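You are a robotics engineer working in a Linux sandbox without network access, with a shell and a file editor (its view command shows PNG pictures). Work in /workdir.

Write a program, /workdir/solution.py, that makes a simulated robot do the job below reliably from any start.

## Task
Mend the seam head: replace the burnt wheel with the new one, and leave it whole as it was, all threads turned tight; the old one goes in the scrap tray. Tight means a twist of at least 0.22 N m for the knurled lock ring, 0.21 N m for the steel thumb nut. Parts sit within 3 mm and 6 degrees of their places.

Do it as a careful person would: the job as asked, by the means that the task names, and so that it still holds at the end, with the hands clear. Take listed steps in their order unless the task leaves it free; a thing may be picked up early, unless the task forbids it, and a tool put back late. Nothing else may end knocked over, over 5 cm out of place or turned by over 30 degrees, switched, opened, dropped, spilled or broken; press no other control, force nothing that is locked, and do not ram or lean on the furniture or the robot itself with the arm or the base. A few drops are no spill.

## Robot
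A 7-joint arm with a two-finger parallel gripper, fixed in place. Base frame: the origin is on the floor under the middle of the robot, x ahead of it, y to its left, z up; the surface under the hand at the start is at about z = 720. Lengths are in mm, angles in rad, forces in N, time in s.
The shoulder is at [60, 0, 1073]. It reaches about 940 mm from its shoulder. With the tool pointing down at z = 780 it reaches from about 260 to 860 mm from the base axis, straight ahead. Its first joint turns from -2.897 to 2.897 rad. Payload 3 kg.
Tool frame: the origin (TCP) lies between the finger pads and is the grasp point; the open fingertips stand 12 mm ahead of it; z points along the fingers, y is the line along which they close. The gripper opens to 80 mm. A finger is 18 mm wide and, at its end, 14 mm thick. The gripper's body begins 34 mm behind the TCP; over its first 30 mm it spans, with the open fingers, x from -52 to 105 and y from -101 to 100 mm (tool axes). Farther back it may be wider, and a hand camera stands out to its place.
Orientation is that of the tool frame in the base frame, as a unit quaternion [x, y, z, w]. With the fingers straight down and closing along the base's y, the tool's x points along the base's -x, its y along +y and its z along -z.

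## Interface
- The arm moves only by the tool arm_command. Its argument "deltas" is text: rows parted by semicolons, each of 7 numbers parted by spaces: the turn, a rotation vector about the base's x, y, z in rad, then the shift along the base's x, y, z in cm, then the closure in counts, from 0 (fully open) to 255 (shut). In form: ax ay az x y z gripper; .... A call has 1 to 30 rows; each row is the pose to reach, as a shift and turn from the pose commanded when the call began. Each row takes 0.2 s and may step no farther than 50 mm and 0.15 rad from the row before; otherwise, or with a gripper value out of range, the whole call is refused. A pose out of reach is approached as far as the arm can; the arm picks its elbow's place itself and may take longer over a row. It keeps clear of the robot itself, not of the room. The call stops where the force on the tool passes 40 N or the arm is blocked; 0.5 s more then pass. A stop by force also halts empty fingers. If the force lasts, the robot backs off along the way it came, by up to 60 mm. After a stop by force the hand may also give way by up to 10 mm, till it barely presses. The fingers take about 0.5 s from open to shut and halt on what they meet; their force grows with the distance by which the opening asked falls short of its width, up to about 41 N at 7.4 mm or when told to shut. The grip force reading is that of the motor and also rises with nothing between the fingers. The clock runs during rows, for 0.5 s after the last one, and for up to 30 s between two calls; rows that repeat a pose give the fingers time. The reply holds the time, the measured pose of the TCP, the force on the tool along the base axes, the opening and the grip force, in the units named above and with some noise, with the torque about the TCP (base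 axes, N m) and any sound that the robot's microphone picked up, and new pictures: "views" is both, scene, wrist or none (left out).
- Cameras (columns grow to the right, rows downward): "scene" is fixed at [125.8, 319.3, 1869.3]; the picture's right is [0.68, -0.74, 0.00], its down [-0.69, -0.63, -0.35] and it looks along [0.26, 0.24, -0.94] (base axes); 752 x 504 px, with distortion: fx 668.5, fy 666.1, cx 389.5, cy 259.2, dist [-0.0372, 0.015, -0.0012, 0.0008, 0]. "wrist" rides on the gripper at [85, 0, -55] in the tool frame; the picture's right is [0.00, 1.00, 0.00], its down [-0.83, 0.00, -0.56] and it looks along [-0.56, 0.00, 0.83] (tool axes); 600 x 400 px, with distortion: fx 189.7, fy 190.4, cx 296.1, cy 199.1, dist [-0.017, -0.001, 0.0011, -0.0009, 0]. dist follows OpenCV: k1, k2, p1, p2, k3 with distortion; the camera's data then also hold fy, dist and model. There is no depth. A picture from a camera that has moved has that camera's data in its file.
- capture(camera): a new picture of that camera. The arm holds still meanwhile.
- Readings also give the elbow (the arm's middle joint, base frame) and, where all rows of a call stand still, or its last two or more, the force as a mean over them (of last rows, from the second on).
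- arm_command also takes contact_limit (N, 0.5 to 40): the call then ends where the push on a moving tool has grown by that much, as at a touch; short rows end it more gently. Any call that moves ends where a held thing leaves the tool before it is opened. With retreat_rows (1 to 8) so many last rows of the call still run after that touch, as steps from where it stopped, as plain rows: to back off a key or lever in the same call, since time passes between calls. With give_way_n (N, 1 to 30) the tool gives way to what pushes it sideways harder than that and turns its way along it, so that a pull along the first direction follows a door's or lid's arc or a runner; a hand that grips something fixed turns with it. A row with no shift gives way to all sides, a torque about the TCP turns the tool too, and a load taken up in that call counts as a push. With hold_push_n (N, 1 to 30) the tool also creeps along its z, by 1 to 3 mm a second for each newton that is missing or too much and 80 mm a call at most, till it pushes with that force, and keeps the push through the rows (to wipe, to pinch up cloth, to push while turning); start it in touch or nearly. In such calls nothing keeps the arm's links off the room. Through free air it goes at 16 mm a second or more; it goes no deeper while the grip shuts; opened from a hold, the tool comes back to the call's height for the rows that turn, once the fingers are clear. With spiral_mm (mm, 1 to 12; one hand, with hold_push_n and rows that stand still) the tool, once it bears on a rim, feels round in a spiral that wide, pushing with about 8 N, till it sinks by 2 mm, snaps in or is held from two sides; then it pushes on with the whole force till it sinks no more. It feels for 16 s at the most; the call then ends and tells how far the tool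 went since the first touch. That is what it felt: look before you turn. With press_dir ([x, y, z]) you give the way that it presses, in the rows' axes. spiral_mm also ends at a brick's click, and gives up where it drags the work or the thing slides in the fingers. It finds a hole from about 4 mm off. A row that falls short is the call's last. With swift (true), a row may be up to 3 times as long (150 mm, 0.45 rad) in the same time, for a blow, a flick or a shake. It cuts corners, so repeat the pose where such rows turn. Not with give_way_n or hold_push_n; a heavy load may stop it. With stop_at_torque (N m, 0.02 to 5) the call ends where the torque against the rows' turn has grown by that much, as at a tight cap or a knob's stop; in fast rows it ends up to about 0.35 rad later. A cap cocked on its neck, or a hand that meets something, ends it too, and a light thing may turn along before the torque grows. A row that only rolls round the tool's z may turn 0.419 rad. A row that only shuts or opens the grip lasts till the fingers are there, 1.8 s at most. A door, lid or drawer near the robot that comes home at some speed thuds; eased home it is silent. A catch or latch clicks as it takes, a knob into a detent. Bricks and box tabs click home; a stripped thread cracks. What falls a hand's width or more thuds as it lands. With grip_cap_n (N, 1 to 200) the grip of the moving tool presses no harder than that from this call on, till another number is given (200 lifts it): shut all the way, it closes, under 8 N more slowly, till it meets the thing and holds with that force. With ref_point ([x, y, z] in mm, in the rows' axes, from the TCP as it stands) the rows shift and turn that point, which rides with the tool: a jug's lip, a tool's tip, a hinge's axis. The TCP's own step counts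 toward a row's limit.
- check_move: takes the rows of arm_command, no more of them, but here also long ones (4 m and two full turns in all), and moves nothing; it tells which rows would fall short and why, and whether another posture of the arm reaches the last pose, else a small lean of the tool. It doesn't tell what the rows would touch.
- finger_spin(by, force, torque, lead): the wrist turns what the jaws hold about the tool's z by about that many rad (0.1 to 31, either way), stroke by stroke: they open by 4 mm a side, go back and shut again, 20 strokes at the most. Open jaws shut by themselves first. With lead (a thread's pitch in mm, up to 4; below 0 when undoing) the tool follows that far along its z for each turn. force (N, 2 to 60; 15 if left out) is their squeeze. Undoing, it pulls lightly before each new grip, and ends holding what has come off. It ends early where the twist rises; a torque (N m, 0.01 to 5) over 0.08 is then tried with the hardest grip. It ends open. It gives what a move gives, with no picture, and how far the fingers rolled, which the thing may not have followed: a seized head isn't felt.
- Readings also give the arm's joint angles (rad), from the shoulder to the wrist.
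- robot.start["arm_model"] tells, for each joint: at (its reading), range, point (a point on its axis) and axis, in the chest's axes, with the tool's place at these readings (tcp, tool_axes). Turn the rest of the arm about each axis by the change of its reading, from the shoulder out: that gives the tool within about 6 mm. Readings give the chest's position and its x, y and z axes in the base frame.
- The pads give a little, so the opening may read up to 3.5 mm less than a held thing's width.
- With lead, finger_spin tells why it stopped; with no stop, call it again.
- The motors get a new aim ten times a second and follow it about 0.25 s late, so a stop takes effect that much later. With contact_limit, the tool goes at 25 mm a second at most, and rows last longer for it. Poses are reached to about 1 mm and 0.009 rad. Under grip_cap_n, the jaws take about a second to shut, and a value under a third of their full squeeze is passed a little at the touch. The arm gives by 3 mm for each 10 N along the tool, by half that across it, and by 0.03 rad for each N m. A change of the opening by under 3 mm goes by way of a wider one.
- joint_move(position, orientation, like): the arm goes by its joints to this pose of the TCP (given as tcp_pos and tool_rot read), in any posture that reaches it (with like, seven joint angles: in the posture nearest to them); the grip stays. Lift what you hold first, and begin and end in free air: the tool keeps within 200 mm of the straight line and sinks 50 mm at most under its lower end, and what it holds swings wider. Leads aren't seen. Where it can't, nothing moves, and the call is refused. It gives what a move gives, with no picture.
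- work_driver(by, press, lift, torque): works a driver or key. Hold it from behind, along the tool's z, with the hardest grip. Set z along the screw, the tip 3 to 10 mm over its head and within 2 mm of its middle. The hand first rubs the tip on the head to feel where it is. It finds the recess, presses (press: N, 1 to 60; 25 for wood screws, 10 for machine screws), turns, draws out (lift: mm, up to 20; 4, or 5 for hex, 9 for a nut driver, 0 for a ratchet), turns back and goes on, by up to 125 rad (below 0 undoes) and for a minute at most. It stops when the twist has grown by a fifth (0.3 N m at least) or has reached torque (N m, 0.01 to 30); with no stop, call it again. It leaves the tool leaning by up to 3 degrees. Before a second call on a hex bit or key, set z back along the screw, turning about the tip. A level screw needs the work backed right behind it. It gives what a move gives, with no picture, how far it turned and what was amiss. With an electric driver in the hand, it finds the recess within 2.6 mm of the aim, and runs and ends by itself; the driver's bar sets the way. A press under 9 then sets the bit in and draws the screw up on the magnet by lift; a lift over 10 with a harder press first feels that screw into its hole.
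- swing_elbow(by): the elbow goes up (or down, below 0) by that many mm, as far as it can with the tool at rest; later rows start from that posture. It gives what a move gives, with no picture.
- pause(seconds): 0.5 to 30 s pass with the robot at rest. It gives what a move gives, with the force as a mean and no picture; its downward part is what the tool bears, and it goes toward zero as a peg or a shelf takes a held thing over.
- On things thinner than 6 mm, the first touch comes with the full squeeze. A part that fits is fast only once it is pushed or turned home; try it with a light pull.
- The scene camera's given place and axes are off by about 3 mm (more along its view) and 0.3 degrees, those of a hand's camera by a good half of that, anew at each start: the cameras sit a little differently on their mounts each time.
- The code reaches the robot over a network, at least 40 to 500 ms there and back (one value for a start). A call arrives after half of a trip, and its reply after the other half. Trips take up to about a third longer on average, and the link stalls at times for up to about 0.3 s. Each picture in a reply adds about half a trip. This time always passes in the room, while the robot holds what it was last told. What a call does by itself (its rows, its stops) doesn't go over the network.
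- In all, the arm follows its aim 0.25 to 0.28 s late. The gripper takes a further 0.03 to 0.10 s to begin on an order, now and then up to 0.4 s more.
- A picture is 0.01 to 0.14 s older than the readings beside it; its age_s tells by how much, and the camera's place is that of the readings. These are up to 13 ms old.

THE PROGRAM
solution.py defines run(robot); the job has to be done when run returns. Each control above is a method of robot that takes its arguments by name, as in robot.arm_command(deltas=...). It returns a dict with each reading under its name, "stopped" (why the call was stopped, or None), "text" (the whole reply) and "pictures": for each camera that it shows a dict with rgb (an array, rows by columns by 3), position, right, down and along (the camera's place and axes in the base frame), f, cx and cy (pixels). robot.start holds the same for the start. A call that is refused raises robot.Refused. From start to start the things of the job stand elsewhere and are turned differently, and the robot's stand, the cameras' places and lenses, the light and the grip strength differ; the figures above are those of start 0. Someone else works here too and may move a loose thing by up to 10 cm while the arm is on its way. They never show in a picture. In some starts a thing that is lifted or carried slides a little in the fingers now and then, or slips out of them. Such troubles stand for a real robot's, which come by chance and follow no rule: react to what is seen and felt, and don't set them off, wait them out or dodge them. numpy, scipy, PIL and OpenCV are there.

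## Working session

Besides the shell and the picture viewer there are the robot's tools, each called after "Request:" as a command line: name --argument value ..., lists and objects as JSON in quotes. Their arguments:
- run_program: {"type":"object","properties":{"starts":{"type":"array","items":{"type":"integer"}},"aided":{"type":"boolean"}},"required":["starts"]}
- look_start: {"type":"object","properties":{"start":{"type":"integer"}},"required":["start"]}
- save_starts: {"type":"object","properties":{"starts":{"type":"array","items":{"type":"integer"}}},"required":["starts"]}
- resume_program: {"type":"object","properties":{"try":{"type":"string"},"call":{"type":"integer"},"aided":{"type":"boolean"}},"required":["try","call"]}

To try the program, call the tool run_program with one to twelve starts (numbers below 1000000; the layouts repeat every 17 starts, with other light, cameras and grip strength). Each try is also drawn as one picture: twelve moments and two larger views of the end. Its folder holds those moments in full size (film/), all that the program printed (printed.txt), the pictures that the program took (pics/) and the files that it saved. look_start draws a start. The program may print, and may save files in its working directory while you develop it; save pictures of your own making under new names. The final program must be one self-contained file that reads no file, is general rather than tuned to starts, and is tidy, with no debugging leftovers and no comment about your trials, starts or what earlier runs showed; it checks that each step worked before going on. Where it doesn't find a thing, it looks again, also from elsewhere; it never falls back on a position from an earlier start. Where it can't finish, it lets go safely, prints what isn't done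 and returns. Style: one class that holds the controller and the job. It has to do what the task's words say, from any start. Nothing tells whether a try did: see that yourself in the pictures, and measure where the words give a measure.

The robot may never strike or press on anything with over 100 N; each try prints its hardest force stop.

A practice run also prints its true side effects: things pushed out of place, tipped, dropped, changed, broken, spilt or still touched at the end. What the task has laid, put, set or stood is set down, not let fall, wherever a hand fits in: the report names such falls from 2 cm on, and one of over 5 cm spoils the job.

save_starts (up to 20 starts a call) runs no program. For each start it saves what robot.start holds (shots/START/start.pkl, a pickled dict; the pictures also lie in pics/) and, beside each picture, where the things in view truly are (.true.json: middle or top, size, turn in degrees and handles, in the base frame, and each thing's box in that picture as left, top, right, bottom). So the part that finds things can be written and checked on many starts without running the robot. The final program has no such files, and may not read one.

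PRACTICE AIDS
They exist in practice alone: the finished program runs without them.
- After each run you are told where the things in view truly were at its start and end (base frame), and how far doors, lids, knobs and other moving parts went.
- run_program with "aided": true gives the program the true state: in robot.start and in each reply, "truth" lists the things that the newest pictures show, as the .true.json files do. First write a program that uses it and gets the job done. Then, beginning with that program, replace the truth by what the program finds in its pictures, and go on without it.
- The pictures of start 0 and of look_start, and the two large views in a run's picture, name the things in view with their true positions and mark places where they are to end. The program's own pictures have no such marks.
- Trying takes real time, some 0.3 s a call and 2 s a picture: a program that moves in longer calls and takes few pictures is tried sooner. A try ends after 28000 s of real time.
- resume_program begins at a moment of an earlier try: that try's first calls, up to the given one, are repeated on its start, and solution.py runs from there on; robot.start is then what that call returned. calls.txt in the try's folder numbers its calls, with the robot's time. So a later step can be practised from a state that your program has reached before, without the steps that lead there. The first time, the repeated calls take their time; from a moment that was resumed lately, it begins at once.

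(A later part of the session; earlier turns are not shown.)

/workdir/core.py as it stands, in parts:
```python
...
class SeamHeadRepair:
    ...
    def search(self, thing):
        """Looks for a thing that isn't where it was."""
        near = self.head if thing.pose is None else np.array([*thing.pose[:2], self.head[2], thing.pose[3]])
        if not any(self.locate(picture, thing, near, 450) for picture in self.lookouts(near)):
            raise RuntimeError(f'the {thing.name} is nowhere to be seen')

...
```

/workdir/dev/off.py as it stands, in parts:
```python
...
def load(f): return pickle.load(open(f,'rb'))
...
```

Request:
run_program --starts '[0,1,5,6,7,9,11,12]' --aided true

```text
start 0: the program ran to its end; ended at 783 s after 406 calls; force stops 0; side effects: wheel flange on the floor; picture: runs/022_start0/film.png
truly, at the start (base frame, mm): new wheel middle [468.0, 423.0, 731.0], turned 7.0 degrees; clamp flange middle [566.0, 566.0, 808.0], turned -45.0 degrees; fibre washer middle [566.0, 566.0, 818.0], turned -45.0 degrees; water swivel middle [566.0, 566.0, 854.0], turned -45.0 degrees; bearing bridge middle [566.0, 566.0, 873.0], turned -45.0 degrees; knurled lock ring middle [566.0, 566.0, 831.0], turned -45.0 degrees; steel thumb nut middle [506.0, 626.0, 888.0], turned -45.0 degrees; steel thumb nut middle [626.0, 506.0, 888.0], turned -45.0 degrees; burnt wheel middle [566.0, 566.0, 791.0], turned -45.0 degrees; scrap tray top [752.0, 429.0, 724.0], turned -84.0 degrees
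truly, at the end (base frame, mm): new wheel middle [468.0, 423.0, 731.0], turned 7.0 degrees; fibre washer middle [240.0, 664.0, 724.0], turned -135.0 degrees; water swivel middle [565.0, 366.0, 732.0], turned -45.0 degrees; bearing bridge middle [297.0, 495.0, 726.0], turned -45.0 degrees; knurled lock ring middle [326.0, 664.0, 727.0], turned -23.0 degrees; steel thumb nut middle [382.0, 607.0, 729.0], turned -158.0 degrees; steel thumb nut middle [397.0, 508.0, 729.0], turned -23.0 degrees; burnt wheel middle [566.0, 566.0, 791.0], turned -45.0 degrees; scrap tray top [752.0, 429.0, 724.0], turned -84.0 degrees
Trying again: the knurled lock ring slipped out.
Trying again: the clamp flange slipped out.
Trying again: the clamp flange was not between the fingers.
Trying again: the clamp flange was not between the fingers.
Trying again: the clamp flange was not between the fingers.
Trying again: the clamp flange was not between the fingers.
Stopped: there is no way to grasp the fallen clamp flange.
Not done: take off the clamp flange, take off the burnt wheel, scrap the burnt wheel, fit the new wheel, fit the clamp flange, fit the fibre washer, fit the knurled lock ring, fit the water swivel, fit the bearing bridge, fit the left thumb nut, fit the right thumb nut

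start 1: the program ran to its end; ended at 1184 s after 585 calls; force stops 0; side effects: none; picture: runs/022_start1/film.png
truly, at the start (base frame, mm): new wheel middle [305.0, 610.0, 731.0], turned -130.0 degrees; clamp flange middle [460.0, 601.0, 808.0], turned -45.0 degrees; fibre washer middle [460.0, 601.0, 818.0], turned -45.0 degrees; water swivel middle [460.0, 601.0, 854.0], turned -45.0 degrees; bearing bridge middle [460.0, 601.0, 873.0], turned -45.0 degrees; knurled lock ring middle [460.0, 601.0, 831.0], turned -45.0 degrees; steel thumb nut middle [400.0, 661.0, 888.0], turned -45.0 degrees; steel thumb nut middle [520.0, 541.0, 888.0], turned -45.0 degrees; burnt wheel middle [460.0, 601.0, 791.0], turned -45.0 degrees; scrap tray top [583.0, 409.0, 724.0], turned -67.0 degrees
truly, at the end (base frame, mm): new wheel middle [460.0, 601.0, 791.0], turned -135.0 degrees; clamp flange middle [460.0, 601.0, 808.0], turned -44.0 degrees; fibre washer middle [460.0, 601.0, 818.0], turned -45.0 degrees; water swivel middle [460.0, 601.0, 854.0], turned -44.0 degrees; bearing bridge middle [460.0, 600.0, 873.0], turned -45.0 degrees; knurled lock ring middle [460.0, 601.0, 831.0], turned 49.0 degrees; steel thumb nut middle [400.0, 661.0, 888.0], turned -70.0 degrees; steel thumb nut middle [520.0, 541.0, 888.0], turned -71.0 degrees; burnt wheel middle [583.0, 411.0, 735.0], turned -114.0 degrees; scrap tray top [583.0, 409.0, 724.0], turned -67.0 degrees; scrap tray middle [583.0, 409.0, 732.0], turned -67.0 degrees; leaflet middle [557.0, 911.0, 853.0], turned -32.0 degrees
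The seam head is mended.

start 5: the program ran to its end; ended at 1218 s after 597 calls; force stops 0; side effects: none; picture: runs/022_start5/film.png
truly, at the start (base frame, mm): new wheel middle [586.0, 288.0, 731.0], turned 4.0 degrees; clamp flange middle [700.0, 200.0, 808.0], turned -90.0 degrees; fibre washer middle [700.0, 200.0, 818.0], turned -90.0 degrees; water swivel middle [700.0, 200.0, 854.0], turned -90.0 degrees; bearing bridge middle [700.0, 200.0, 873.0], turned -90.0 degrees; knurled lock ring middle [700.0, 200.0, 831.0], turned -90.0 degrees; steel thumb nut middle [700.0, 285.0, 888.0], turned -90.0 degrees; steel thumb nut middle [700.0, 115.0, 888.0], turned -90.0 degrees; burnt wheel middle [700.0, 200.0, 791.0], turned -90.0 degrees; scrap tray top [809.0, -21.0, 724.0], turned -93.0 degrees
truly, at the end (base frame, mm): new wheel middle [700.0, 200.0, 791.0], turned 0.0 degrees; clamp flange middle [700.0, 201.0, 808.0], turned -79.0 degrees; water swivel middle [700.0, 200.0, 854.0], turned -96.0 degrees; bearing bridge middle [701.0, 199.0, 873.0], turned -90.0 degrees; knurled lock ring middle [700.0, 200.0, 831.0], turned -135.0 degrees; steel thumb nut middle [700.0, 285.0, 888.0], turned -159.0 degrees; steel thumb nut middle [700.0, 115.0, 888.0], turned -115.0 degrees; burnt wheel middle [809.0, -21.0, 735.0], turned -167.0 degrees; scrap tray top [809.0, -21.0, 724.0], turned -93.0 degrees; scrap tray middle [809.0, -21.0, 732.0], turned -93.0 degrees; leaflet middle [896.0, 307.0, 853.0], turned -95.0 degrees
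Trying again: something lies under the burnt wheel.
The seam head is mended.

start 6: the program ran to its end; ended at 1158 s after 622 calls; force stops 1, the hardest at 58 N; side effects: none; picture: runs/022_start6/film.png
truly, at the start (base frame, mm): new wheel middle [713.0, 353.0, 731.0], turned 43.0 degrees; clamp flange middle [650.0, 150.0, 808.0], turned -90.0 degrees; fibre washer middle [650.0, 150.0, 818.0], turned -90.0 degrees; water swivel middle [650.0, 150.0, 854.0], turned -90.0 degrees; bearing bridge middle [650.0, 150.0, 873.0], turned -90.0 degrees; knurled lock ring middle [650.0, 150.0, 831.0], turned -90.0 degrees; steel thumb nut middle [650.0, 235.0, 888.0], turned -90.0 degrees; steel thumb nut middle [650.0, 65.0, 888.0], turned -90.0 degrees; burnt wheel middle [650.0, 150.0, 791.0], turned -90.0 degrees; scrap tray top [711.0, -38.0, 724.0], turned -87.0 degrees
truly, at the end (base frame, mm): new wheel middle [650.0, 150.0, 791.0], turned 90.0 degrees; clamp flange middle [650.0, 150.0, 808.0], turned -89.0 degrees; fibre washer middle [650.0, 150.0, 818.0], turned -90.0 degrees; water swivel middle [650.0, 150.0, 854.0], turned -90.0 degrees; bearing bridge middle [651.0, 151.0, 873.0], turned -90.0 degrees; knurled lock ring middle [650.0, 150.0, 831.0], turned -131.0 degrees; steel thumb nut middle [650.0, 235.0, 888.0], turned -116.0 degrees; steel thumb nut middle [650.0, 65.0, 888.0], turned -114.0 degrees; burnt wheel middle [714.0, -40.0, 735.0], turned 176.0 degrees; scrap tray top [711.0, -38.0, 724.0], turned -87.0 degrees; scrap tray middle [711.0, -38.0, 732.0], turned -87.0 degrees; leaflet middle [927.0, 340.0, 853.0], turned -95.0 degrees
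Trying again: the burnt wheel slipped out.
Trying again: the right thumb nut slipped out.
The seam head is mended.

start 7: the program ran to its end; ended at 421 s after 252 calls; force stops 0; side effects: none; picture: runs/022_start7/film.png
truly, at the start (base frame, mm): new wheel middle [651.0, 264.0, 731.0], turned 147.0 degrees; clamp flange middle [700.0, 50.0, 808.0], turned -90.0 degrees; fibre washer middle [700.0, 50.0, 818.0], turned -90.0 degrees; water swivel middle [700.0, 50.0, 854.0], turned -90.0 degrees; bearing bridge middle [700.0, 50.0, 873.0], turned -90.0 degrees; knurled lock ring middle [700.0, 50.0, 831.0], turned -90.0 degrees; steel thumb nut middle [700.0, 135.0, 888.0], turned -90.0 degrees; steel thumb nut middle [700.0, -35.0, 888.0], turned -90.0 degrees; burnt wheel middle [700.0, 50.0, 791.0], turned -90.0 degrees; scrap tray top [606.0, -218.0, 724.0], turned -63.0 degrees
truly, at the end (base frame, mm): new wheel middle [651.0, 264.0, 731.0], turned 147.0 degrees; clamp flange middle [700.0, 50.0, 808.0], turned -90.0 degrees; fibre washer middle [700.0, 50.0, 818.0], turned -90.0 degrees; water swivel middle [540.0, 210.0, 732.0], turned -90.0 degrees; bearing bridge middle [460.0, 51.0, 726.0], turned -90.0 degrees; knurled lock ring middle [521.0, 290.0, 727.0], turned -23.0 degrees; steel thumb nut middle [540.0, 129.0, 729.0], turned -67.0 degrees; steel thumb nut middle [541.0, -30.0, 729.0], turned -68.0 degrees; burnt wheel middle [700.0, 50.0, 791.0], turned -90.0 degrees; scrap tray top [606.0, -218.0, 724.0], turned -63.0 degrees
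Trying again: a place was out of reach.
Trying again: a place was out of reach.
Trying again: a place was out of reach.
Trying again: a place was out of reach.
Trying again: a place was out of reach.
Trying again: a place was out of reach.
Trying again: a place was out of reach.
Trying again: a place was out of reach.
Trying again: a place was out of reach.
Trying again: a place was out of reach.
Trying again: a place was out of reach.
Trying again: a place was out of reach.
Trying again: a place was out of reach.
Trying again: a place was out of reach.
Trying again: a place was out of reach.
Trying again: a place was out of reach.
Trying again: a place was out of reach.
Trying again: a place was out of reach.
Stopped: the fibre washer could not be put in its place.
Not done: take off the fibre washer, take off the clamp flange, take off the burnt wheel, scrap the burnt wheel, fit the new wheel, fit the clamp flange, fit the fibre washer, fit the knurled lock ring, fit the water swivel, fit the bearing bridge, fit the left thumb nut, fit the right thumb nut

start 9: the program ran to its end; ended at 1084 s after 574 calls; force stops 0; side effects: none; picture: runs/022_start9/film.png
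truly, at the start (base frame, mm): new wheel middle [652.0, 299.0, 731.0], turned 140.0 degrees; clamp flange middle [700.0, 100.0, 808.0], turned -90.0 degrees; fibre washer middle [700.0, 100.0, 818.0], turned -90.0 degrees; water swivel middle [700.0, 100.0, 854.0], turned -90.0 degrees; bearing bridge middle [700.0, 100.0, 873.0], turned -90.0 degrees; knurled lock ring middle [700.0, 100.0, 831.0], turned -90.0 degrees; steel thumb nut middle [700.0, 185.0, 888.0], turned -90.0 degrees; steel thumb nut middle [700.0, 15.0, 888.0], turned -90.0 degrees; burnt wheel middle [700.0, 100.0, 791.0], turned -90.0 degrees; scrap tray top [556.0, -59.0, 724.0], turned -125.0 degrees
truly, at the end (base frame, mm): new wheel middle [700.0, 100.0, 791.0], turned -180.0 degrees; clamp flange middle [700.0, 100.0, 808.0], turned -91.0 degrees; water swivel middle [700.0, 100.0, 854.0], turned -86.0 degrees; bearing bridge middle [699.0, 101.0, 873.0], turned -90.0 degrees; knurled lock ring middle [700.0, 100.0, 831.0], turned -130.0 degrees; steel thumb nut middle [700.0, 185.0, 888.0], turned -117.0 degrees; steel thumb nut middle [700.0, 15.0, 888.0], turned -113.0 degrees; burnt wheel middle [554.0, -58.0, 735.0], turned 158.0 degrees; scrap tray top [556.0, -59.0, 724.0], turned -125.0 degrees; scrap tray middle [556.0, -59.0, 732.0], turned -125.0 degrees
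The seam head is mended.

start 11: the program ran to its end; ended at 1101 s after 608 calls; force stops 0; side effects: none; picture: runs/022_start11/film.png
truly, at the start (base frame, mm): new wheel middle [442.0, 736.0, 731.0], turned -175.0 degrees; clamp flange middle [530.0, 530.0, 808.0], turned -45.0 degrees; fibre washer middle [530.0, 530.0, 818.0], turned -45.0 degrees; water swivel middle [530.0, 530.0, 854.0], turned -45.0 degrees; bearing bridge middle [530.0, 530.0, 873.0], turned -45.0 degrees; knurled lock ring middle [530.0, 530.0, 831.0], turned -45.0 degrees; steel thumb nut middle [470.0, 590.0, 888.0], turned -45.0 degrees; steel thumb nut middle [590.0, 470.0, 888.0], turned -45.0 degrees; burnt wheel middle [530.0, 530.0, 791.0], turned -45.0 degrees; scrap tray top [732.0, 284.0, 724.0], turned -66.0 degrees; scrap tray middle [732.0, 284.0, 732.0], turned -66.0 degrees
truly, at the end (base frame, mm): new wheel middle [530.0, 531.0, 791.0], turned -135.0 degrees; clamp flange middle [530.0, 531.0, 808.0], turned -44.0 degrees; water swivel middle [530.0, 530.0, 854.0], turned -45.0 degrees; bearing bridge middle [530.0, 530.0, 873.0], turned -45.0 degrees; knurled lock ring middle [530.0, 530.0, 831.0], turned -88.0 degrees; steel thumb nut middle [470.0, 590.0, 888.0], turned 154.0 degrees; steel thumb nut middle [590.0, 470.0, 888.0], turned 21.0 degrees; burnt wheel middle [732.0, 285.0, 735.0], turned -143.0 degrees; scrap tray top [732.0, 284.0, 724.0], turned -66.0 degrees; scrap tray middle [732.0, 284.0, 732.0], turned -66.0 degrees
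The seam head is mended.

start 12: the program ran to its end; ended at 1280 s after 655 calls; force stops 0; side effects: none; picture: runs/022_start12/film.png
truly, at the start (base frame, mm): new wheel middle [733.0, 331.0, 731.0], turned -7.0 degrees; clamp flange middle [700.0, 150.0, 808.0], turned -90.0 degrees; water swivel middle [700.0, 150.0, 854.0], turned -90.0 degrees; bearing bridge middle [700.0, 150.0, 873.0], turned -90.0 degrees; knurled lock ring middle [700.0, 150.0, 831.0], turned -90.0 degrees; steel thumb nut middle [700.0, 235.0, 888.0], turned -90.0 degrees; steel thumb nut middle [700.0, 65.0, 888.0], turned -90.0 degrees; burnt wheel middle [700.0, 150.0, 791.0], turned -90.0 degrees; scrap tray top [788.0, -105.0, 724.0], turned -103.0 degrees
truly, at the end (base frame, mm): new wheel middle [700.0, 150.0, 791.0], turned 89.0 degrees; clamp flange middle [700.0, 150.0, 808.0], turned -90.0 degrees; fibre washer middle [700.0, 150.0, 818.0], turned -90.0 degrees; water swivel middle [700.0, 150.0, 854.0], turned -90.0 degrees; bearing bridge middle [699.0, 151.0, 873.0], turned -90.0 degrees; knurled lock ring middle [700.0, 150.0, 831.0], turned 51.0 degrees; steel thumb nut middle [700.0, 235.0, 888.0], turned -113.0 degrees; steel thumb nut middle [700.0, 65.0, 888.0], turned -112.0 degrees; burnt wheel middle [787.0, -101.0, 735.0], turned -173.0 degrees; scrap tray top [788.0, -105.0, 724.0], turned -103.0 degrees; scrap tray middle [788.0, -105.0, 732.0], turned -103.0 degrees
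Trying again: the new wheel needs another grasp.
Trying again: the new wheel slipped out.
Trying again: the bearing bridge slipped out.
The seam head is mended.
```

```bash
cd /workdir; grep -nE "=====|!!!|LYING|PLACES|MOVED|SLIDE|REFUSED" runs/022_start0/log.txt | sed 's/  */ /g' | cut -c1-190 | head -60; echo; tail -n +1 runs/022_start7/log.txt | grep -A14 "===== fibre" | sed 's/  */ /g' | cut -c1-220 | head -20
```

```text
2: MOVED 1 steel thumb nut [626. 506. 888.] tilt 0 yaw -45.0 from [506. 626. 888.] tcp [ 154.6 489.1 1079.6]
3: MOVED 2 scrap tray [752. 429. 732.] tilt 0 yaw -84.0 from [752. 429. 724.] tcp [ 526.7 519.3 1009.7]
24:===== right thumb nut park call 16 t 23.1 19:41:25
67:===== left thumb nut park call 59 t 139.5 19:42:51
113:===== bearing bridge park call 104 t 256.0 19:44:40
138:===== water swivel park call 125 t 284.1 19:45:01
163:===== knurled lock ring park call 146 t 314.4 19:45:18
232: MOVED 212 knurled lock ring [323. 667. 733.] tilt 13 yaw -23.0 from [325. 664. 927.] tcp [323.8 666.4 778.6]
234: MOVED 213 knurled lock ring [321. 667. 727.] tilt 0 yaw -22.0 from [323. 667. 733.] tcp [324. 666.2 779. ]
236:!!! Trying again: the knurled lock ring slipped out.
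251: PLACES [320.34 664.26 721.5 -0.39] [322.74 666.66 721.5 -0.39] [604.74 912.66 721.5 -0.39] [595.74 951.66 721.5 -0.39]
259: LYING knurled lock ring [320.34 664.26 721.5 -0.39] 0.85 [320.34 666.26 728.5 ] [0. 0.04 1. ] tilt 2 err [-0.66 -0.74 1.5 ] yaw 22.0 tilt 0
269: SLIDE 241 knurled lock ring [-0.57 -0.31 12.4 ] tilt 0 yaw -22.0
287:===== fibre washer park call 254 t 519.5 19:47:34
311: SLIDE 273 fibre washer [-6.03 -0.01 11.35] tilt 0 yaw -135.0
316:===== clamp flange park call 276 t 557.1 19:47:54
325: MOVED 287 clamp flange [ 223. -142. 196.] tilt 78 yaw -127.0 from [566. 566. 930.] tcp [464.5 244.4 943.2]
327:!!! Trying again: the clamp flange slipped out.
328: MOVED 288 clamp flange [ 16. -741. 23.] tilt 130 yaw 32.0 from [ 223. -142. 196.] tcp [464.7 244.4 942.8]
330: MOVED 289 clamp flange [ 171. -996. 22.] tilt 160 yaw 65.0 from [ 16. -741. 23.] tcp [464.7 244.4 942.8]
332: MOVED 290 clamp flange [ 181. -976. 20.] tilt 151 yaw 108.0 from [ 171. -996. 22.] tcp [464.7 244.4 942.8]
333: MOVED 291 clamp flange [ 174. -994. 6.] tilt 180 yaw 127.0 from [ 181. -976. 20.] tcp [465.3 244.5 942.6]
342: PLACES [520.27 -60.24 721.5 -0.77] [547.27 -90.24 721.5 -0.77] [ 520.27 -120.24 721.5 -0.77] [326.37 653.36 721.5 -0.77]
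347: LYING clamp flange [520.27 -60.24 721.5 -0.77] 0.56 [539.27 -46.74 744.67] [0.71 0.65 0.27] tilt 74 
354:!!! Trying again: the clamp flange was not between the fingers.
366: PLACES [ 521.27 -106.74 721.5 -0.77] [521.27 -64.74 721.5 -0.77] [ 557.27 -127.74 721.5 -0.77]
371: LYING clamp flange [ 521.27 -106.74 721.5 -0.77] 0.26 [ 542.27 -113.74 757. ] [-0.24 -0.97 0.04] tilt 88 
376: LYING clamp flange [521.27 -64.74 721.5 -0.77] 0.54 [536.77 -47.74 752.17] [0.68 0.67 0.29] tilt 73 
383:!!! Trying again: the clamp flange was not between the fingers.
395: PLACES [518.77 -71.74 721.5 -0.77] [ 521.77 -113.74 721.5 -0.77] [ 557.77 -131.74 721.5 -0.77]
400: LYING clamp flange [518.77 -71.74 721.5 -0.77] 0.54 [538.27 -53.24 757.67] [0.71 0.64 0.3 ] tilt 73 
407:!!! Trying again: the clamp flange was not between the fingers.
419: PLACES [520.27 -74.24 721.5 -0.77] [ 520.27 -116.24 721.5 -0.77] [ 559.27 -131.24 721.5 -0.77]
424: LYING clamp flange [520.27 -74.24 721.5 -0.77] 0.53 [540.27 -54.74 755.67] [0.71 0.64 0.31] tilt 72 
431:!!! Trying again: the clamp flange was not between the fingers.
443: PLACES [519.27 -72.74 721.5 -0.77] [ 519.27 -114.74 721.5 -0.77] [ 555.27 -132.74 721.5 -0.77]
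448: LYING clamp flange [519.27 -72.74 721.5 -0.77] 0.5 [532.77 -59.74 744.81] [0.69 0.64 0.34] tilt 70 
449:!!! Stopped: there is no way to grasp the fallen clamp flange.
450:!!! Not done: take off the clamp flange, take off the burnt wheel, scrap the burnt wheel, fit the new wheel, fit the clamp flange, fit the fibre washer, fit the knurled lock ring, fit th

===== fibre washer park call 213 t 416.0 19:46:45
214 417.2 take_off/jaws [520.2 291.1 939.5 90.2 0.3] e [-0.6 -0.1 -0.9 0. 0.3] F [-1.0, 0.6, 0.1] Tz 0.01 w 50.5 0.0
 not in reach [697.91 49.1 830.22 3.14 0.79]
!!! Trying again: a place was out of reach.
 not in reach [697.91 49.1 830.22 3.14 0.79]
!!! Trying again: a place was out of reach.
 not in reach [697.91 49.1 830.22 3.14 0.79]
!!! Trying again: a place was out of reach.
 not in reach [697.91 49.1 830.22 3.14 0.79]
!!! Trying again: a place was out of reach.
 not in reach [697.91 49.1 830.22 3.14 0.79]
!!! Trying again: a place was out of reach.
 not in reach [697.91 49.1 830.22 3.14 0.79]
!!! Trying again: a place was out of reach.
 not in reach [697.91 49.1 830.22 3.14 0.79]
```

View /workdir/runs/022_start0/film.png

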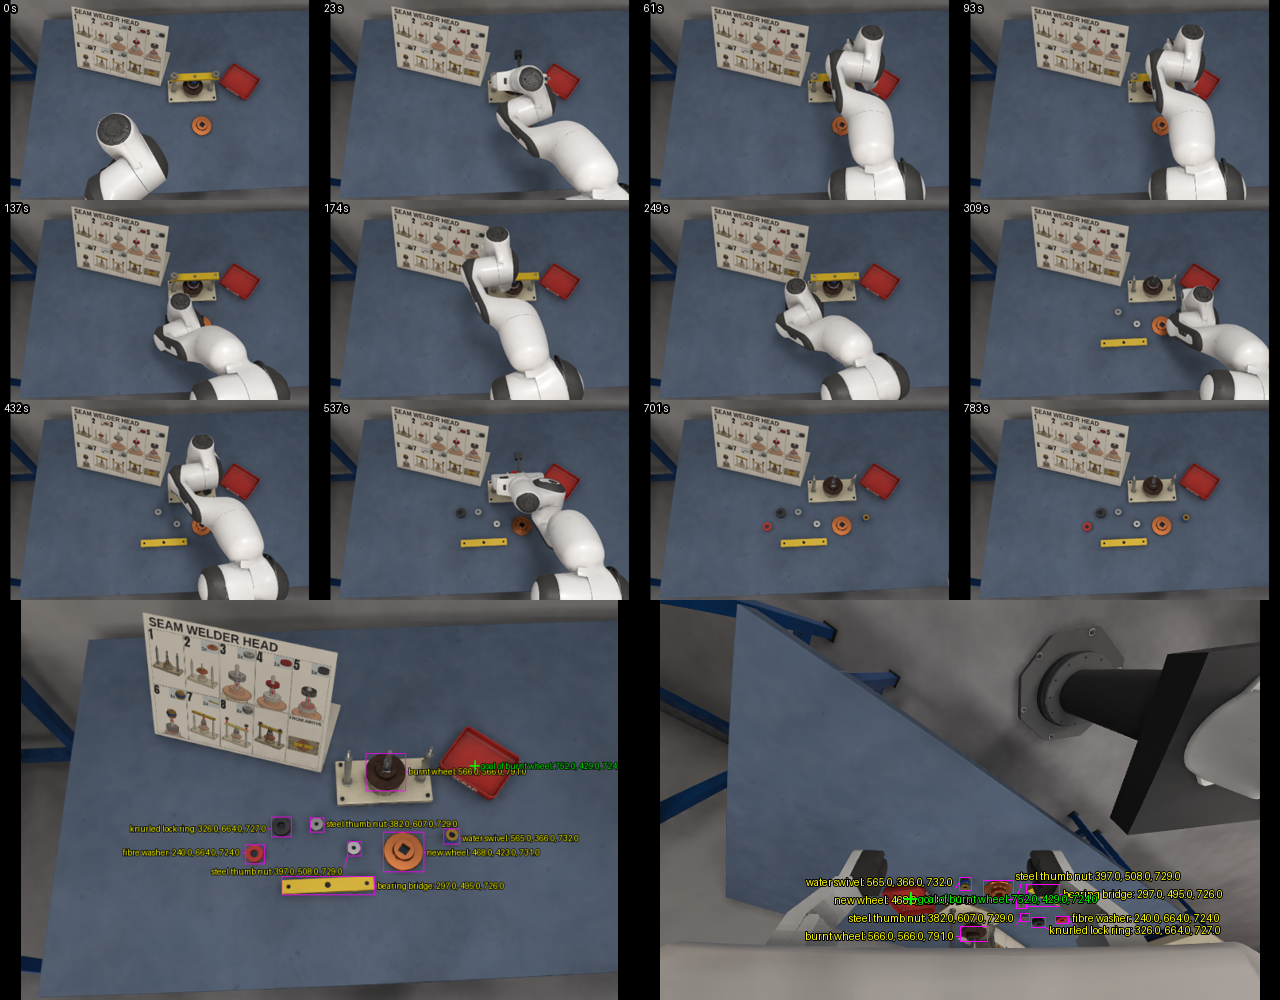

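```bash
cd /workdir && ./lg 022_start0 280 291 330 | grep -v MOVED | head -12; echo; ./lg 022_start0 209 214 300 | head; echo S6; grep -B7 -A1 "!!! Try" runs/022_start6/log.txt | sed 's/  */ /g' | cut -c1-210 | head -24; echo S12; grep -B6 "!!! Try.*slip" runs/022_start12/log.txt | sed 's/  */ /g' | cut -c1-210 | head -20
```

```text
280 563.2 take_off/travel [563.5 562.6 912.4 225.2 45.2] e [-0.1 -1.1 0.9 0.2 0.2] F [0.1,0.0,0.6] Tz -0.01 w 63.6 0.0 q [0.677,0.703,0.044,1.655,-1.449,-0.03,-1.766]
281 568.6 take_off/close_on/lower [563.7 563.2 819.8 225.1 45.2] e [0.1 -0.5 0.3 0.1 0.2] F [0.5,1.0,-0.6] Tz 0.0 w 63.6 0.0
282 570.3 take_off/close_on/jaws [563.5 563.2 819.9 225. 45.3] e [-0.1 -0.5 0.4 0. 0.3] F [0.8,0.1,-0.7] Tz -0.01 w 51.2 41.4
 HELD 283 clamp flange [-6.55 0.18 10.58] tilt 0 yaw -45.0
283 573.3 take_off/lift [563.8 564.1 904.1 225. 45.3] e [0.2 0.4 -0.4 0. 0.3] F [-0.6,0.2,-1.2] Tz 0.03 w 51.2 41.4
284 574.4 take_off/lift/rise [564. 562.9 942.4 225.1 45.1] e [0.4 -0.8 0.9 0.1 0.1] F [0.5,-0.3,-0.9] Tz 0.0 w 51.2 40.7
287 579.1 park/travel [464.5 244.4 943.2 135.9 45.3] e [0.3 2.9 1.7 0.8 0.1] F [0.3,0.0,0.3] Tz -0.02 w 0.1 21.5 heard: thud ST 13: the held thing left the tool; the commanded pose is now the measured one q [0.857,0.035,-0.094,2.456,-1.054,0.953,-0.833]
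!!! Trying again: the clamp flange slipped out.
288 580.5 jaws [464.7 244.4 942.8 135.5 45.4] e [0.2 0. -0.4 -0.4 0.1] F [0.1,0.5,-0.3] Tz -0.02 w 64.1 0.1 heard: thud,thud,thud
289 581.7 recover/jaws [464.7 244.4 942.8 135.5 45.4] e [0.2 0. -0.4 -0.4 0.1] F [0.9,0.2,0.8] Tz 0.03 w 80.0 0.0
291 584.1 recover/find_on_pin/travel [465.3 244.5 942.6 136. 0.1] e [0.8 0.1 -0.6 0.1 0.1] F [0.1,0.5,-0.4] Tz 0.04 w 80.0 0.0 q [0.757,-0.024,-0.215,2.468,-0.01,0.695,-1.822]

211 459.0 park/set_down/travel [324.9 664.2 941.3 135.3 -0.1] e [-1. 0.4 -0.2 0.2 -0.1] F [-0.2,0.0,-2.3] Tz 0.06 w 39.7 40.8 q [0.813,0.705,0.496,1.463,-0.358,1.061,-0.979]
 MOVED 212 knurled lock ring [323. 667. 733.] tilt 13 yaw -23.0 from [325. 664. 927.] tcp [323.8 666.4 778.6]
212 460.5 park/set_down/travel [323.8 666.4 778.6 135.3 -0.2] e [-2.1 2.6 0.7 0.2 -0.1] F [0.2,0.0,0.4] Tz -0.01 w 30.4 0.1 q [0.873,0.967,0.405,1.44,-0.456,0.824,-0.929]
 MOVED 213 knurled lock ring [321. 667. 727.] tilt 0 yaw -22.0 from [323. 667. 733.] tcp [324. 666.2 779. ]
213 461.6 park/set_down/lower [324. 666.2 779. 135.3 -0.2] e [-1.9 2.4 31.1 0.2 -0.1] F [0.4,-0.8,-1.0] Tz 0.03 w 0.2 29.7 ST 2: the held thing left the tool; the commanded pose is now the measured one
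!!! Trying again: the knurled lock ring slipped out.
214 463.1 jaws [324.1 665.9 778.4 135.3 -0.2] e [0.1 -0.3 -0.6 0. 0. ] F [-0.3,0.0,-0.1] Tz 0.02 w 54.2 0.0
S6
===== burnt wheel park call 253 t 491.7 19:47:07
254 492.6 take_off/jaws [409.8 332.7 944.4 89.3 44.5] e [ 0.9 0.1 3.2 -0. -0.1] F [0.1, -0.2, -0.1] Tz -0.04 w 57.7 0.0
256 495.9 take_off/travel [648.2 149.3 941.1 180.1 45. ] e [ 0.1 -1.3 -0.1 0.1 0. ] F [-0.8, 0.1, 0.6] Tz -0.02 w 57.7 0.0 q [-0.227, 0.293, 0.403, 2.169, -1.991, 0.215, -1.108]
257 496.8 take_off/travel [648.3 149.9 911.6 179.8 45. ] e [ 0.2 -0.7 0.4 -0.2 0. ] F [-0.4, 0.0, 0.7] Tz 0.0 w 57.7 0.0 q [-0.229, 0.361, 0.419, 2.15, -2.119, 0.262, -0.991]
258 502.8 take_off/close_on/lower [648.6 150.5 807. 179.8 45. ] e [ 0.5 -0.1 1.3 -0.2 0. ] F [0.1, 0.0, -0.1] Tz -0.01 w 57.7 0.0
259 504.3 take_off/close_on/jaws [648.2 150.2 807. 179.8 45. ] e [ 0.1 -0.4 1.3 -0.2 0. ] F [-1.1, 0.5, 0.7] Tz -0.01 w 45.4 35.5
260 507.5 take_off/lift [648.5 150.1 875.2 179.7 43.8] e [ 0.4 -0.5 -37.5 -0.3 -1.2] F [-2.3, 0.7, -10.6] Tz 0.14 w 11.8 35.8 stopped in row 13: the force on the tool passed its limit at 58 N (the readings are 
!!! Trying again: the burnt wheel slipped out.
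261 508.8 jaws [647.4 149.4 876.8 179.8 44. ] e [-1.1 -0.7 1.6 0.1 0.3] F [0.8, -0.5, -0.7] Tz 0.0 w 57.6 0.1
--
 PIC 36 wrist pick_up
 spot [490.69 70.06 721.24 -1.18] 0.98
 LOCATE right thumb nut True [490.23 70.32 721.24 -1.18] err [0.23 0.32 1.24] yaw 0.5 tilt 0
554 1020.9 pick_up/close_on/jaws [491. 68.9 787.9 90.1 -0. ] e [ 0.5 -1. -0.8 0.1 -0. ] F [0.9, 1.3, -0.6] Tz 0.0 w 42.3 0.0
555 1024.1 pick_up/close_on/lower [490.2 71.3 739.3 90.1 -0. ] e [-0. 1. 0.6 0.1 -0. ] F [-0.5, -0.9, -0.5] Tz 0.0 w 42.3 0.0
556 1025.1 pick_up/close_on/jaws [490.3 71.2 739.3 90.1 -0. ] e [ 0.1 0.9 0.6 0.1 -0. ] F [0.2, -1.0, 0.6] Tz -0.01 w 27.6 36.1
557 1027.2 pick_up/lift/rise [489.5 73. 876. 90.1 0. ] e [ -0.7 2.7 -65.2 0.1 0. ] F [1.5, -0.5, 1.1] Tz 0.01 w 0.2 25.1 stopped in row 8: the held thing left the tool; the commanded pose is now the measured on
!!! Trying again: the right thumb nut slipped out.
558 1028.0 jaws [489. 73.1 874.7 90.1 0. ] e [-0.5 0.1 -1.3 0. -0. ] F [-0.7, 0.0, 0.1] Tz -0.01 w 42.3 0.2
S12
 spot [ 578.83 -150.13 721.31 0. ] 0.85
 LOCATE new wheel True [ 578.95 -149.88 721.31 0.02] err [-1.05 1.12 1.31] yaw 0.9 tilt 0
355 666.8 pick_up/close_on/jaws [ 577.8 -148.3 797. 90. 44.5] e [-1.5 0.3 1.2 -0.2 -0.5] F [0.5, -0.7, 1.1] Tz 0.01 w 57.8 0.0
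356 670.2 pick_up/close_on/lower [ 579.7 -148. 745.1 90.4 44.5] e [ 0.8 -0.1 -0.7 -0.6 -0.5] F [0.1, -0.3, -0.5] Tz -0.03 w 57.8 0.0
357 671.9 pick_up/close_on/jaws [ 579.8 -147.8 745.2 90.4 44.6] e [ 0.9 0.1 -0.6 -0.5 -0.4] F [0.3, 0.2, -0.8] Tz -0.02 w 45.2 34.8
358 674.3 pick_up/lift/rise [ 579.2 -148.6 925.4 90.5 44.6] e [ 0.3 -0.7 -15.9 -0.5 -0.4] F [-0.7, -0.2, 2.3] Tz 0.0 w 0.0 26.6 stopped in row 8: the held thing left the tool; the commanded pose is now the meas
!!! Trying again: the new wheel slipped out.
--
 spot [459.01 149.34 721.31 -0. ] 0.94
 LOCATE bearing bridge True [459.25 149.66 721.31 -0. ] err [-0.75 0.66 1.31] yaw -0.2 tilt 0
534 1007.6 pick_up/close_on/jaws [459.3 149.9 785.2 90. 0. ] e [ 0.2 0.4 -0.6 0.2 0. ] F [0.2, -0.3, -0.7] Tz -0.01 w 46.0 0.1
535 1011.0 pick_up/close_on/lower [460.1 150.2 736. 90. 0. ] e [0.8 0.5 0.2 0.2 0. ] F [0.7, 0.2, -0.4] Tz -0.01 w 46.0 0.0
536 1012.8 pick_up/close_on/jaws [459.9 150. 736. 89.8 0. ] e [0.6 0.3 0.2 0. 0. ] F [0.1, -0.6, 1.3] Tz 0.01 w 29.8 35.3
537 1015.5 pick_up/lift/rise [458. 149.3 925. 90. -0.2] e [ -1.3 -0.4 -16.3 0.2 -0.2] F [-0.7, -0.4, 1.1] Tz -0.01 w 0.2 27.2 stopped in row 9: the held thing left the tool; the commanded pose is now the measur
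!!! Trying again: the bearing bridge slipped out.
```

```bash
cd /workdir && grep -B3 -A2 "force on the tool" runs/022_start6/log.txt | grep -v "wind\|screw" | sed 's/  */ /g' | cut -c1-260 | head -12; echo S5; grep -B9 "!!! Try" runs/022_start5/log.txt | sed 's/  */ /g' | cut -c1-200 | head -12; grep "GRIP burnt" runs/022_start5/log.txt| sed 's/  */ /g'; echo S7; ./lg 022_start7 203 214 240 | grep travel
```

```text
53 123.4 park/set_down/travel [489.4 69. 941.8 89.9 0.1] e [-0.5 0.5 0.6 0. 0.1] F [0.2, 0.1, -0.4] Tz -0.01 w 27.6 36.0 q [0.093, -0.126, 0.068, 2.592, 0.01, 0.675, -1.417]
54 124.9 park/set_down/travel [490.8 66.4 776.3 89.9 0.1] e [ 0.9 -2.1 2. 0. -0. ] F [-0.2, 0.3, 0.1] Tz 0.02 w 27.6 35.9 q [0.136, 0.351, 0.012, 2.578, -0.028, 0.209, -1.395]
55 126.7 park/set_down/lower [490.3 67.7 745.2 89.9 0.1] e [ 0.4 -0.8 0.9 0. -0. ] F [0.5, -0.2, -0.6] Tz 0.0 w 27.6 36.0
56 128.4 park/set_down/lower [490.3 68.9 738.9 89.9 0.1] e [ 0.4 0.4 9.6 0. -0. ] F [-0.2, 0.3, 0.2] Tz 0.01 w 27.6 36.2 stopped in row 6: the force on the tool ch
57 129.6 park/set_down/lower [490.2 68.8 738.9 89.9 0.1] e [ 0.3 0.3 9.6 0. -0. ] F [-0.5, -0.1, 0.3] Tz -0.01 w 27.6 36.4 stopped in row 3: the force on the tool ch
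58 130.9 park/set_down/jaws [490.2 68.8 738.9 89.9 0.1] e [0. 0. 0. 0. 0.] F [0.4, 0.0, 0.0] Tz 0.01 w 42.4 0.0
59 133.4 park/set_down/rise [490. 71. 942. 89.9 0.1] e [-0.2 2.2 0.8 0. 0. ] F [-0.1, 0.2, -1.1] Tz 0.0 w 42.4 0.1
--
93 221.8 park/set_down/travel [489.3 229.5 941.7 89.8 0.2] e [-0.7 0.5 0.5 -0.2 0.2] F [0.4, 0.0, -1.8] Tz 0.0 w 27.2 35.8 q [-0.164, 0.019, 0.654, 2.421, -0.021, 0.707, -1.061]
94 223.2 park/set_down/travel [489.1 229.8 773.9 89.8 0.1] e [-0.9 0.8 -0. -0.2 -0.1] F [-0.1, 0.4, -0.9] Tz -0.03 w 27.2 36.3 q [0.031, 0.482, 0.379, 2.384, -0.534, 0.349, -0.689]
95 225.1 park/set_down/lower [489.3 229.7 743.8 89.8 0.2] e [-0.7 0.7 -0.1 -0.2 0. ] F [-0.8, -0.2, -1.0] Tz 0.01 w 27.2 35.7
96 226.7 park/set_down/lower [490.1 228.2 738.6 89.8 0.2] e [ 0.1 -0.8 9.7 -0.2 0. ] F [-0.7, -0.4, 1.4] Tz 0.0 w 27.2 36.5 stopped in row 5: the force on the tool ch
S5
 GRIP burnt wheel True 0.74 [-7.26 -0.03 23.07] 180.8 22.8 err [-0.12 0.38 1.32] yaw 0.0 tilt 0
 spot [810.32 -17.97 720.64 1.51] 0.91
 LOCATE scrap tray True [808.45 -17.51 720.64 1.51] err [-0.55 3.49 1.14] yaw -0.2 tilt 0
290 587.2 scrap/set_down/travel [809.9 -14.1 941.6 88.7 22.7] e [ 1.4 1.2 1. 0. -0.1] F [-0.1, 1.8, -5.4] Tz 0.0 w 45.4 41.6 q [-0.209, 0.869, 0.452, 1.166, -0.761, 1.319, -1.183]
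291 588.9 scrap/set_down/travel [808.5 -15.5 784.1 88.7 22.8] e [ 0. -0.2 0.4 0. -0. ] F [-1.6, -0.3, -5.3] Tz 0.0 w 45.4 41.7 q [-0.187, 1.107, 0.396, 1.143, -0.853, 1.129, -1.082]
292 590.9 scrap/set_down/lower [810.8 -15.1 761.5 88.3 22.8] e [ 2.3 0.2 7.8 -0.3 -0. ] F [0.1, 0.2, -6.5] Tz 0.03 w 45.4 40.9 the forearm leant on something, up to 32 N hardest press of base, trunk o
293 591.9 scrap/set_down/lower [809.7 -15.4 761.8 88.6 23. ] e [-1.1 -0.3 0.3 0.3 0.2] F [-0.4, -0.7, -5.4] Tz -0.03 w 45.4 41.4 the forearm leant on something, up to 33 N hardest press of base, trunk
294 593.8 scrap/set_down/lower [811.9 -13.3 762.2 88.4 22.6] e [ 3.4 2. 8.5 -0.3 -0.2] F [-0.4, 0.9, -6.4] Tz 0.04 w 45.4 42.1 the forearm leant on something, up to 28 N hardest press of base, trunk o
295 595.5 scrap/set_down/lower [812.2 -12.9 763. 88.6 22.6] e [0.3 0.4 0.8 0.2 0. ] F [-0.9, 1.4, -5.6] Tz 0.01 w 45.4 42.2 the forearm leant on something, up to 29 N hardest press of base, trunk or a
!!! Trying again: something lies under the burnt wheel.
 GRIP burnt wheel True 0.99 [-16.65 -0.11 17.81] 179.7 45.5 err [-0.39 0.66 0.44] yaw -0.4 tilt 0
 GRIP burnt wheel True 0.74 [-7.26 -0.03 23.07] 180.8 22.8 err [-0.12 0.38 1.32] yaw 0.0 tilt 0
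 GRIP burnt wheel True 0.89 [-7.33 -0.2 22.75] 180.4 22.8 err [-0.26 0.42 1.09] yaw -0.6 tilt 0
 GRIP burnt wheel True 0.75 [-8.21 -0.02 22.35] 180.2 22.8 err [0.62 0.52 1.22] yaw -0.5 tilt 0
S7
203 402.5 park/travel [498.8 -108.7 940. 90.2 0.2] e [-0.7 1.1 -0.4 0. 0.2] F [-0.5,0.0,-1.6] Tz -0.01 w 40.5 39.0 q [-2.044,0.323,1.775,2.52,-0.482,0.744,-1.466]
207 406.5 park/set_down/travel [520.6 291.2 939. 90.2 0.2] e [0.1 0.1 -1.4 0. 0.2] F [1.0,-0.7,-0.8] Tz -0.01 w 40.5 39.5 q [-1.59,-0.318,2.138,2.206,0.372,0.798,-1.269]
208 407.9 park/set_down/travel [520.3 290.2 774.3 90. 0.1] e [-0.2 -0.9 0.6 -0.1 -0.1] F [0.7,-0.3,0.1] Tz -0.02 w 40.5 38.8 q [-1.899,-0.668,2.522,2.162,0.768,0.541,-1.531]
```

```bash
cd /workdir && for r in 022_start6 022_start12; do grep -A45 "!!! Try.*slip" runs/$r/log.txt | grep -E "!!!|MOVED|LYING|LOCATE|spot" | sed 's/  */ /g' | cut -c1-170 | awk '!/spot/ || (n++<8)' | head -22; done; grep -m1 "forearm" runs/022_start5/log.txt | sed 's/  */ /g' | cut -c130-600; grep -c "leant" runs/02[02]*/log.txt | grep -v ":0"; ls runs/022_start5/film
```

```text
!!! Trying again: the burnt wheel slipped out.
 spot [649.13 150.55 781.24 -0. ] 0.75
 spot [648.13 150.55 786.24 -0. ] 0.7
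 spot [648.13 150.55 791.24 -0. ] 0.49
 spot [648.13 150.55 796.24 -0. ] 0.35
 spot [648.13 151.55 801.24 -0. ] 0.26
 spot [613.48 14.05 721.24 -1.18] 0.23
 LOCATE knurled lock ring False [550.38 -9.05 721.24 -1.18] 
 spot [175.21 -84.72 721.24 -1.57] 0.0
 LOCATE bearing bridge False [411.33 151.4 721.24 0. ] 
 spot [558.69 -15.94 721.24 -1.18] 0.09
 LOCATE right thumb nut False [490.54 69.91 721.24 -1.18] 
 LOCATE burnt wheel True [409.27 -69.69 721.24 -1.55] err [0.27 0.31 1.24] yaw 1.0 tilt 0
!!! Trying again: the right thumb nut slipped out.
 LYING right thumb nut [489.55 72.12 721.24 -1.18] 0.82 [489.55 70.12 733.24] [-0.04 0. 1. ] tilt 2 err [-0.45 0.12 4.24] yaw -23.0 tilt 0
 LOCATE right thumb nut True [489.73 69.56 721.24 -1.18] err [-0.27 -0.44 1.24] yaw -0.5 tilt 0
!!! Trying again: the new wheel slipped out.
 spot [698.29 150.37 781.31 -0. ] 0.24
 spot [697.29 151.37 786.31 -0. ] 0.21
 spot [697.29 151.37 791.31 -0. ] 0.18
 spot [698.29 149.37 796.31 -0. ] 0.14
 spot [697.29 149.37 801.31 -0. ] 0.12
 spot [ 575.41 -150.17 721.31 0.02] 0.84
 spot [711.79 161.87 734.31 -0. ] 0.35
 LYING new wheel [ 579.41 -150.67 721.31 0.02] 0.77 [ 577.41 -151.67 739.31] [0.04 0. 1. ] tilt 2 err [-0.59 0.33 8.31] yaw -2.0 tilt 0
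 spot [ 576.91 -152.17 721.31 0.02] 0.86
 LOCATE new wheel True [ 576.69 -151.76 721.31 0.1 ] err [-1.31 0.24 1.31] yaw 3.8 tilt 0
!!! Trying again: the bearing bridge slipped out.
 LOCATE bearing bridge True [458.3 148.08 721.31 -0.01] err [-0.7 0.08 1.31] yaw -0.3 tilt 0
 LOCATE bearing bridge True [458.15 148.77 721.31 -0.01] err [-0.85 0.77 1.31] yaw -0.4 tilt 0
 LOCATE left thumb nut True [540.09 231.32 721.31 -1.18] err [-0.91 0.32 1.31] yaw -0.7 tilt 0
e forearm leant on something, up to 32 N hardest press of base, trunk or arm so far: 31 N
runs/022_start5/log.txt:4
00_0s.png
01_31s.png
02_78s.png
03_139s.png
04_207s.png
05_292s.png
06_410s.png
07_562s.png
08_733s.png
09_907s.png
10_1059s.png
11_1218s.png
```

```bash
cd /workdir && python - <<'EOF'
import pickle,glob,numpy as np
d=pickle.load(open(sorted(glob.glob('shots/*/start.pkl'))[0],'rb'))
print(d['arm_model'])
EOF
ls dev
```

```text
{'at': [1.36851, -0.15202, 0.01117, 2.2218, 0.00192, 1.07198, 1.37864], 'range': [[-2.86234, 2.86234], [-1.72788, 1.72788], [-2.86234, 2.86234], [0.10472, 3.03687], [-2.86234, 2.86234], [-0.57596, 3.12414], [-3.64774, 2.07694]], 'point': [[60.0, 0.0, 0.0], [60.0, 0.0, 0.0], [50.4, -46.9, 312.4], [65.9, 33.2, 324.8], [137.7, 402.9, 213.5], [137.7, 402.9, 213.5], [154.5, 489.3, 106.5]], 'axis': [[0.0, 0.0, 1.0], [-0.9796, 0.2009, 0.0], [-0.0304, -0.1484, 0.9885], [-0.9818, 0.1902, -0.0017], [0.1678, 0.8619, -0.4785], [-0.9816, 0.191, -0.0001], [0.0, -0.0001, -1.0]], 'slides': [False, False, False, False, False, False, False], 'tcp': [154.5, 489.3, 6.5], 'tool_axes': [[-1.0, 0.0, 0.0], [0.0, 1.0, -0.0001], [0.0, -0.0001, -1.0]]}
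core_019.py
core_021.py
core_022.py
drop.py
ed.py
off.py
rl.py
t1.py
t2.py
t3.py
t4.py
t5.py
vis0.py
vis1.py
```

```bash
cd /workdir && cat > dev/fk.py <<'EOF'
import pickle,glob,numpy as np
from scipy.spatial.transform import Rotation as R
np.set_printoptions(suppress=True,precision=0,linewidth=200)
M=pickle.load(open(sorted(glob.glob('/workdir/shots/*/start.pkl'))[0],'rb'))['arm_model']
def fk(q):
    P=np.array(M['point']+[M['tcp']],float); A=np.array(M['axis'],float)
    for i in range(7):
        r=R.from_rotvec(A[i]*(q[i]-M['at'][i]))
        P[i+1:]=r.apply(P[i+1:]-P[i])+P[i]; A[i+1:]=r.apply(A[i+1:]) if i<6 else A[i+1:]
    return P+[0,0,1073],A
EOF
python - <<'EOF'
exec(open('/workdir/dev/fk.py').read())
P,A=fk([-0.187, 1.107, 0.396, 1.143, -0.853, 1.129, -1.082]); print(P); print((A*100).round())
import re
for f in sorted(glob.glob('/workdir/runs/022_*/log.txt')):
    lo=[]
    for l in open(f):
        m=re.search(r' q \[(.*)\]',l)
        if m:
            q=[float(x) for x in m.group(1).split(',')]; P,_=fk(q); lo.append((P[4,2],P[3,2],l.split()[0],l.split()[2],P[4,:2],q[2]))
    lo.sort(key=lambda x:x[0]); print(f[14:26],[(int(a),int(b),c,e.round()) for a,b,c,d,e,_ in lo[:2]],'max q3',max(abs(x[5]) for x in lo))
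EOF
```

```text
[[  60.    0. 1073.]
 [  60.    0. 1073.]
 [ 338.  -53. 1214.]
 [ 377.  -28. 1146.]
 [ 733.   29.  991.]
 [ 733.   29.  991.]
 [ 810.   23.  876.]
 [ 808.  -15.  784.]]
[[  0.   0. 100.]
 [ 19.  98.   0.]
 [ 88. -17.  45.]
 [  0.  94.  34.]
 [ 80.  21. -57.]
 [-45.  83. -34.]
 [ -2. -39. -92.]]
022_start0/l [(966, 1095, '271', array([128., 693.])), (978, 1293, '120', array([282., 409.]))] max q3 2.431
022_start1/l [(977, 1228, '230', array([ 99., 565.])), (978, 1252, '319', array([486., 354.]))] max q3 0.888
022_start11/ [(961, 1101, '336', array([317., 639.])), (967, 1103, '261', array([176., 677.]))] max q3 1.042
022_start12/ [(971, 1071, '266', array([552., 505.])), (977, 1337, '115', array([392.,  90.]))] max q3 0.869
022_start5/l [(977, 1286, '115', array([517., -72.])), (978, 1204, '136', array([555., 322.]))] max q3 1.227
022_start6/l [(972, 1146, '227', array([518., 478.])), (975, 1270, '138', array([497., 239.]))] max q3 0.867
022_start7/l [(974, 1330, '115', array([399., -14.])), (978, 1280, '136', array([494., 135.]))] max q3 2.522
022_start9/l [(971, 1066, '225', array([556., 501.])), (976, 1333, '115', array([392.,  68.]))] max q3 1.073
```

```bash
cd /workdir && python - <<'EOF'
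exec(open('/workdir/dev/fk.py').read())
import re
rows=[]
for f in sorted(glob.glob('/workdir/runs/022_*/log.txt')):
    for l in open(f):
        m=re.search(r' q \[(.*)\]',l)
        if m:
            q=[float(x) for x in m.group(1).split(',')]; P,A=fk(q)
            if P[7,2]<810:
                z=A[6]; t=P[7]; r=t-[60,0,0]; r[2]=0; d=np.linalg.norm(r); r/=d
                true=P[4]+85*A[5]; out=[]
                for up in (0.4,0.8,(900-d)/300):
                    e=-r+[0,0,up]; u=e-(e@z)*z; u/=np.linalg.norm(u)
                    a=np.cross(u,z); a*=1
                    out.append(t-207*z+88*u-85*a-true)
                rows.append([np.degrees(np.arccos(-z[2])),d,true[2]-t[2],*np.concatenate(out)])
rows=np.array(rows)
for lo,hi in ((0,10),(10,35),(35,60)):
    s=rows[(rows[:,0]>=lo)&(rows[:,0]<hi)]; print(lo,len(s),'h',s[:,2].min().round(),s[:,2].mean().round())
    for k in range(3):
        e=s[:,3+3*k:6+3*k]; n=np.linalg.norm(e,axis=1); print('   ',np.percentile(n,[50,90,100]),'dz',np.percentile(e[:,2],[0,50,100]))
EOF
```

```text
0 82 h 206.0 207.0
    [39. 63. 83.] dz [-1.  0.  1.]
    [39. 63. 83.] dz [-1.  0.  1.]
    [39. 63. 83.] dz [-1.  0.  1.]
10 17 h 161.0 185.0
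    [ 78. 108. 121.] dz [-43. -25.  28.]
    [ 72.  93. 103.] dz [-37. -20.  33.]
    [50. 77. 92.] dz [-25. -15.  39.]
35 43 h 103.0 171.0
    [ 64. 125. 188.] dz [-98. -44.   4.]
    [ 44.  96. 136.] dz [-81. -30.  20.]
    [ 40.  55. 134.] dz [-81. -24.  35.]
```

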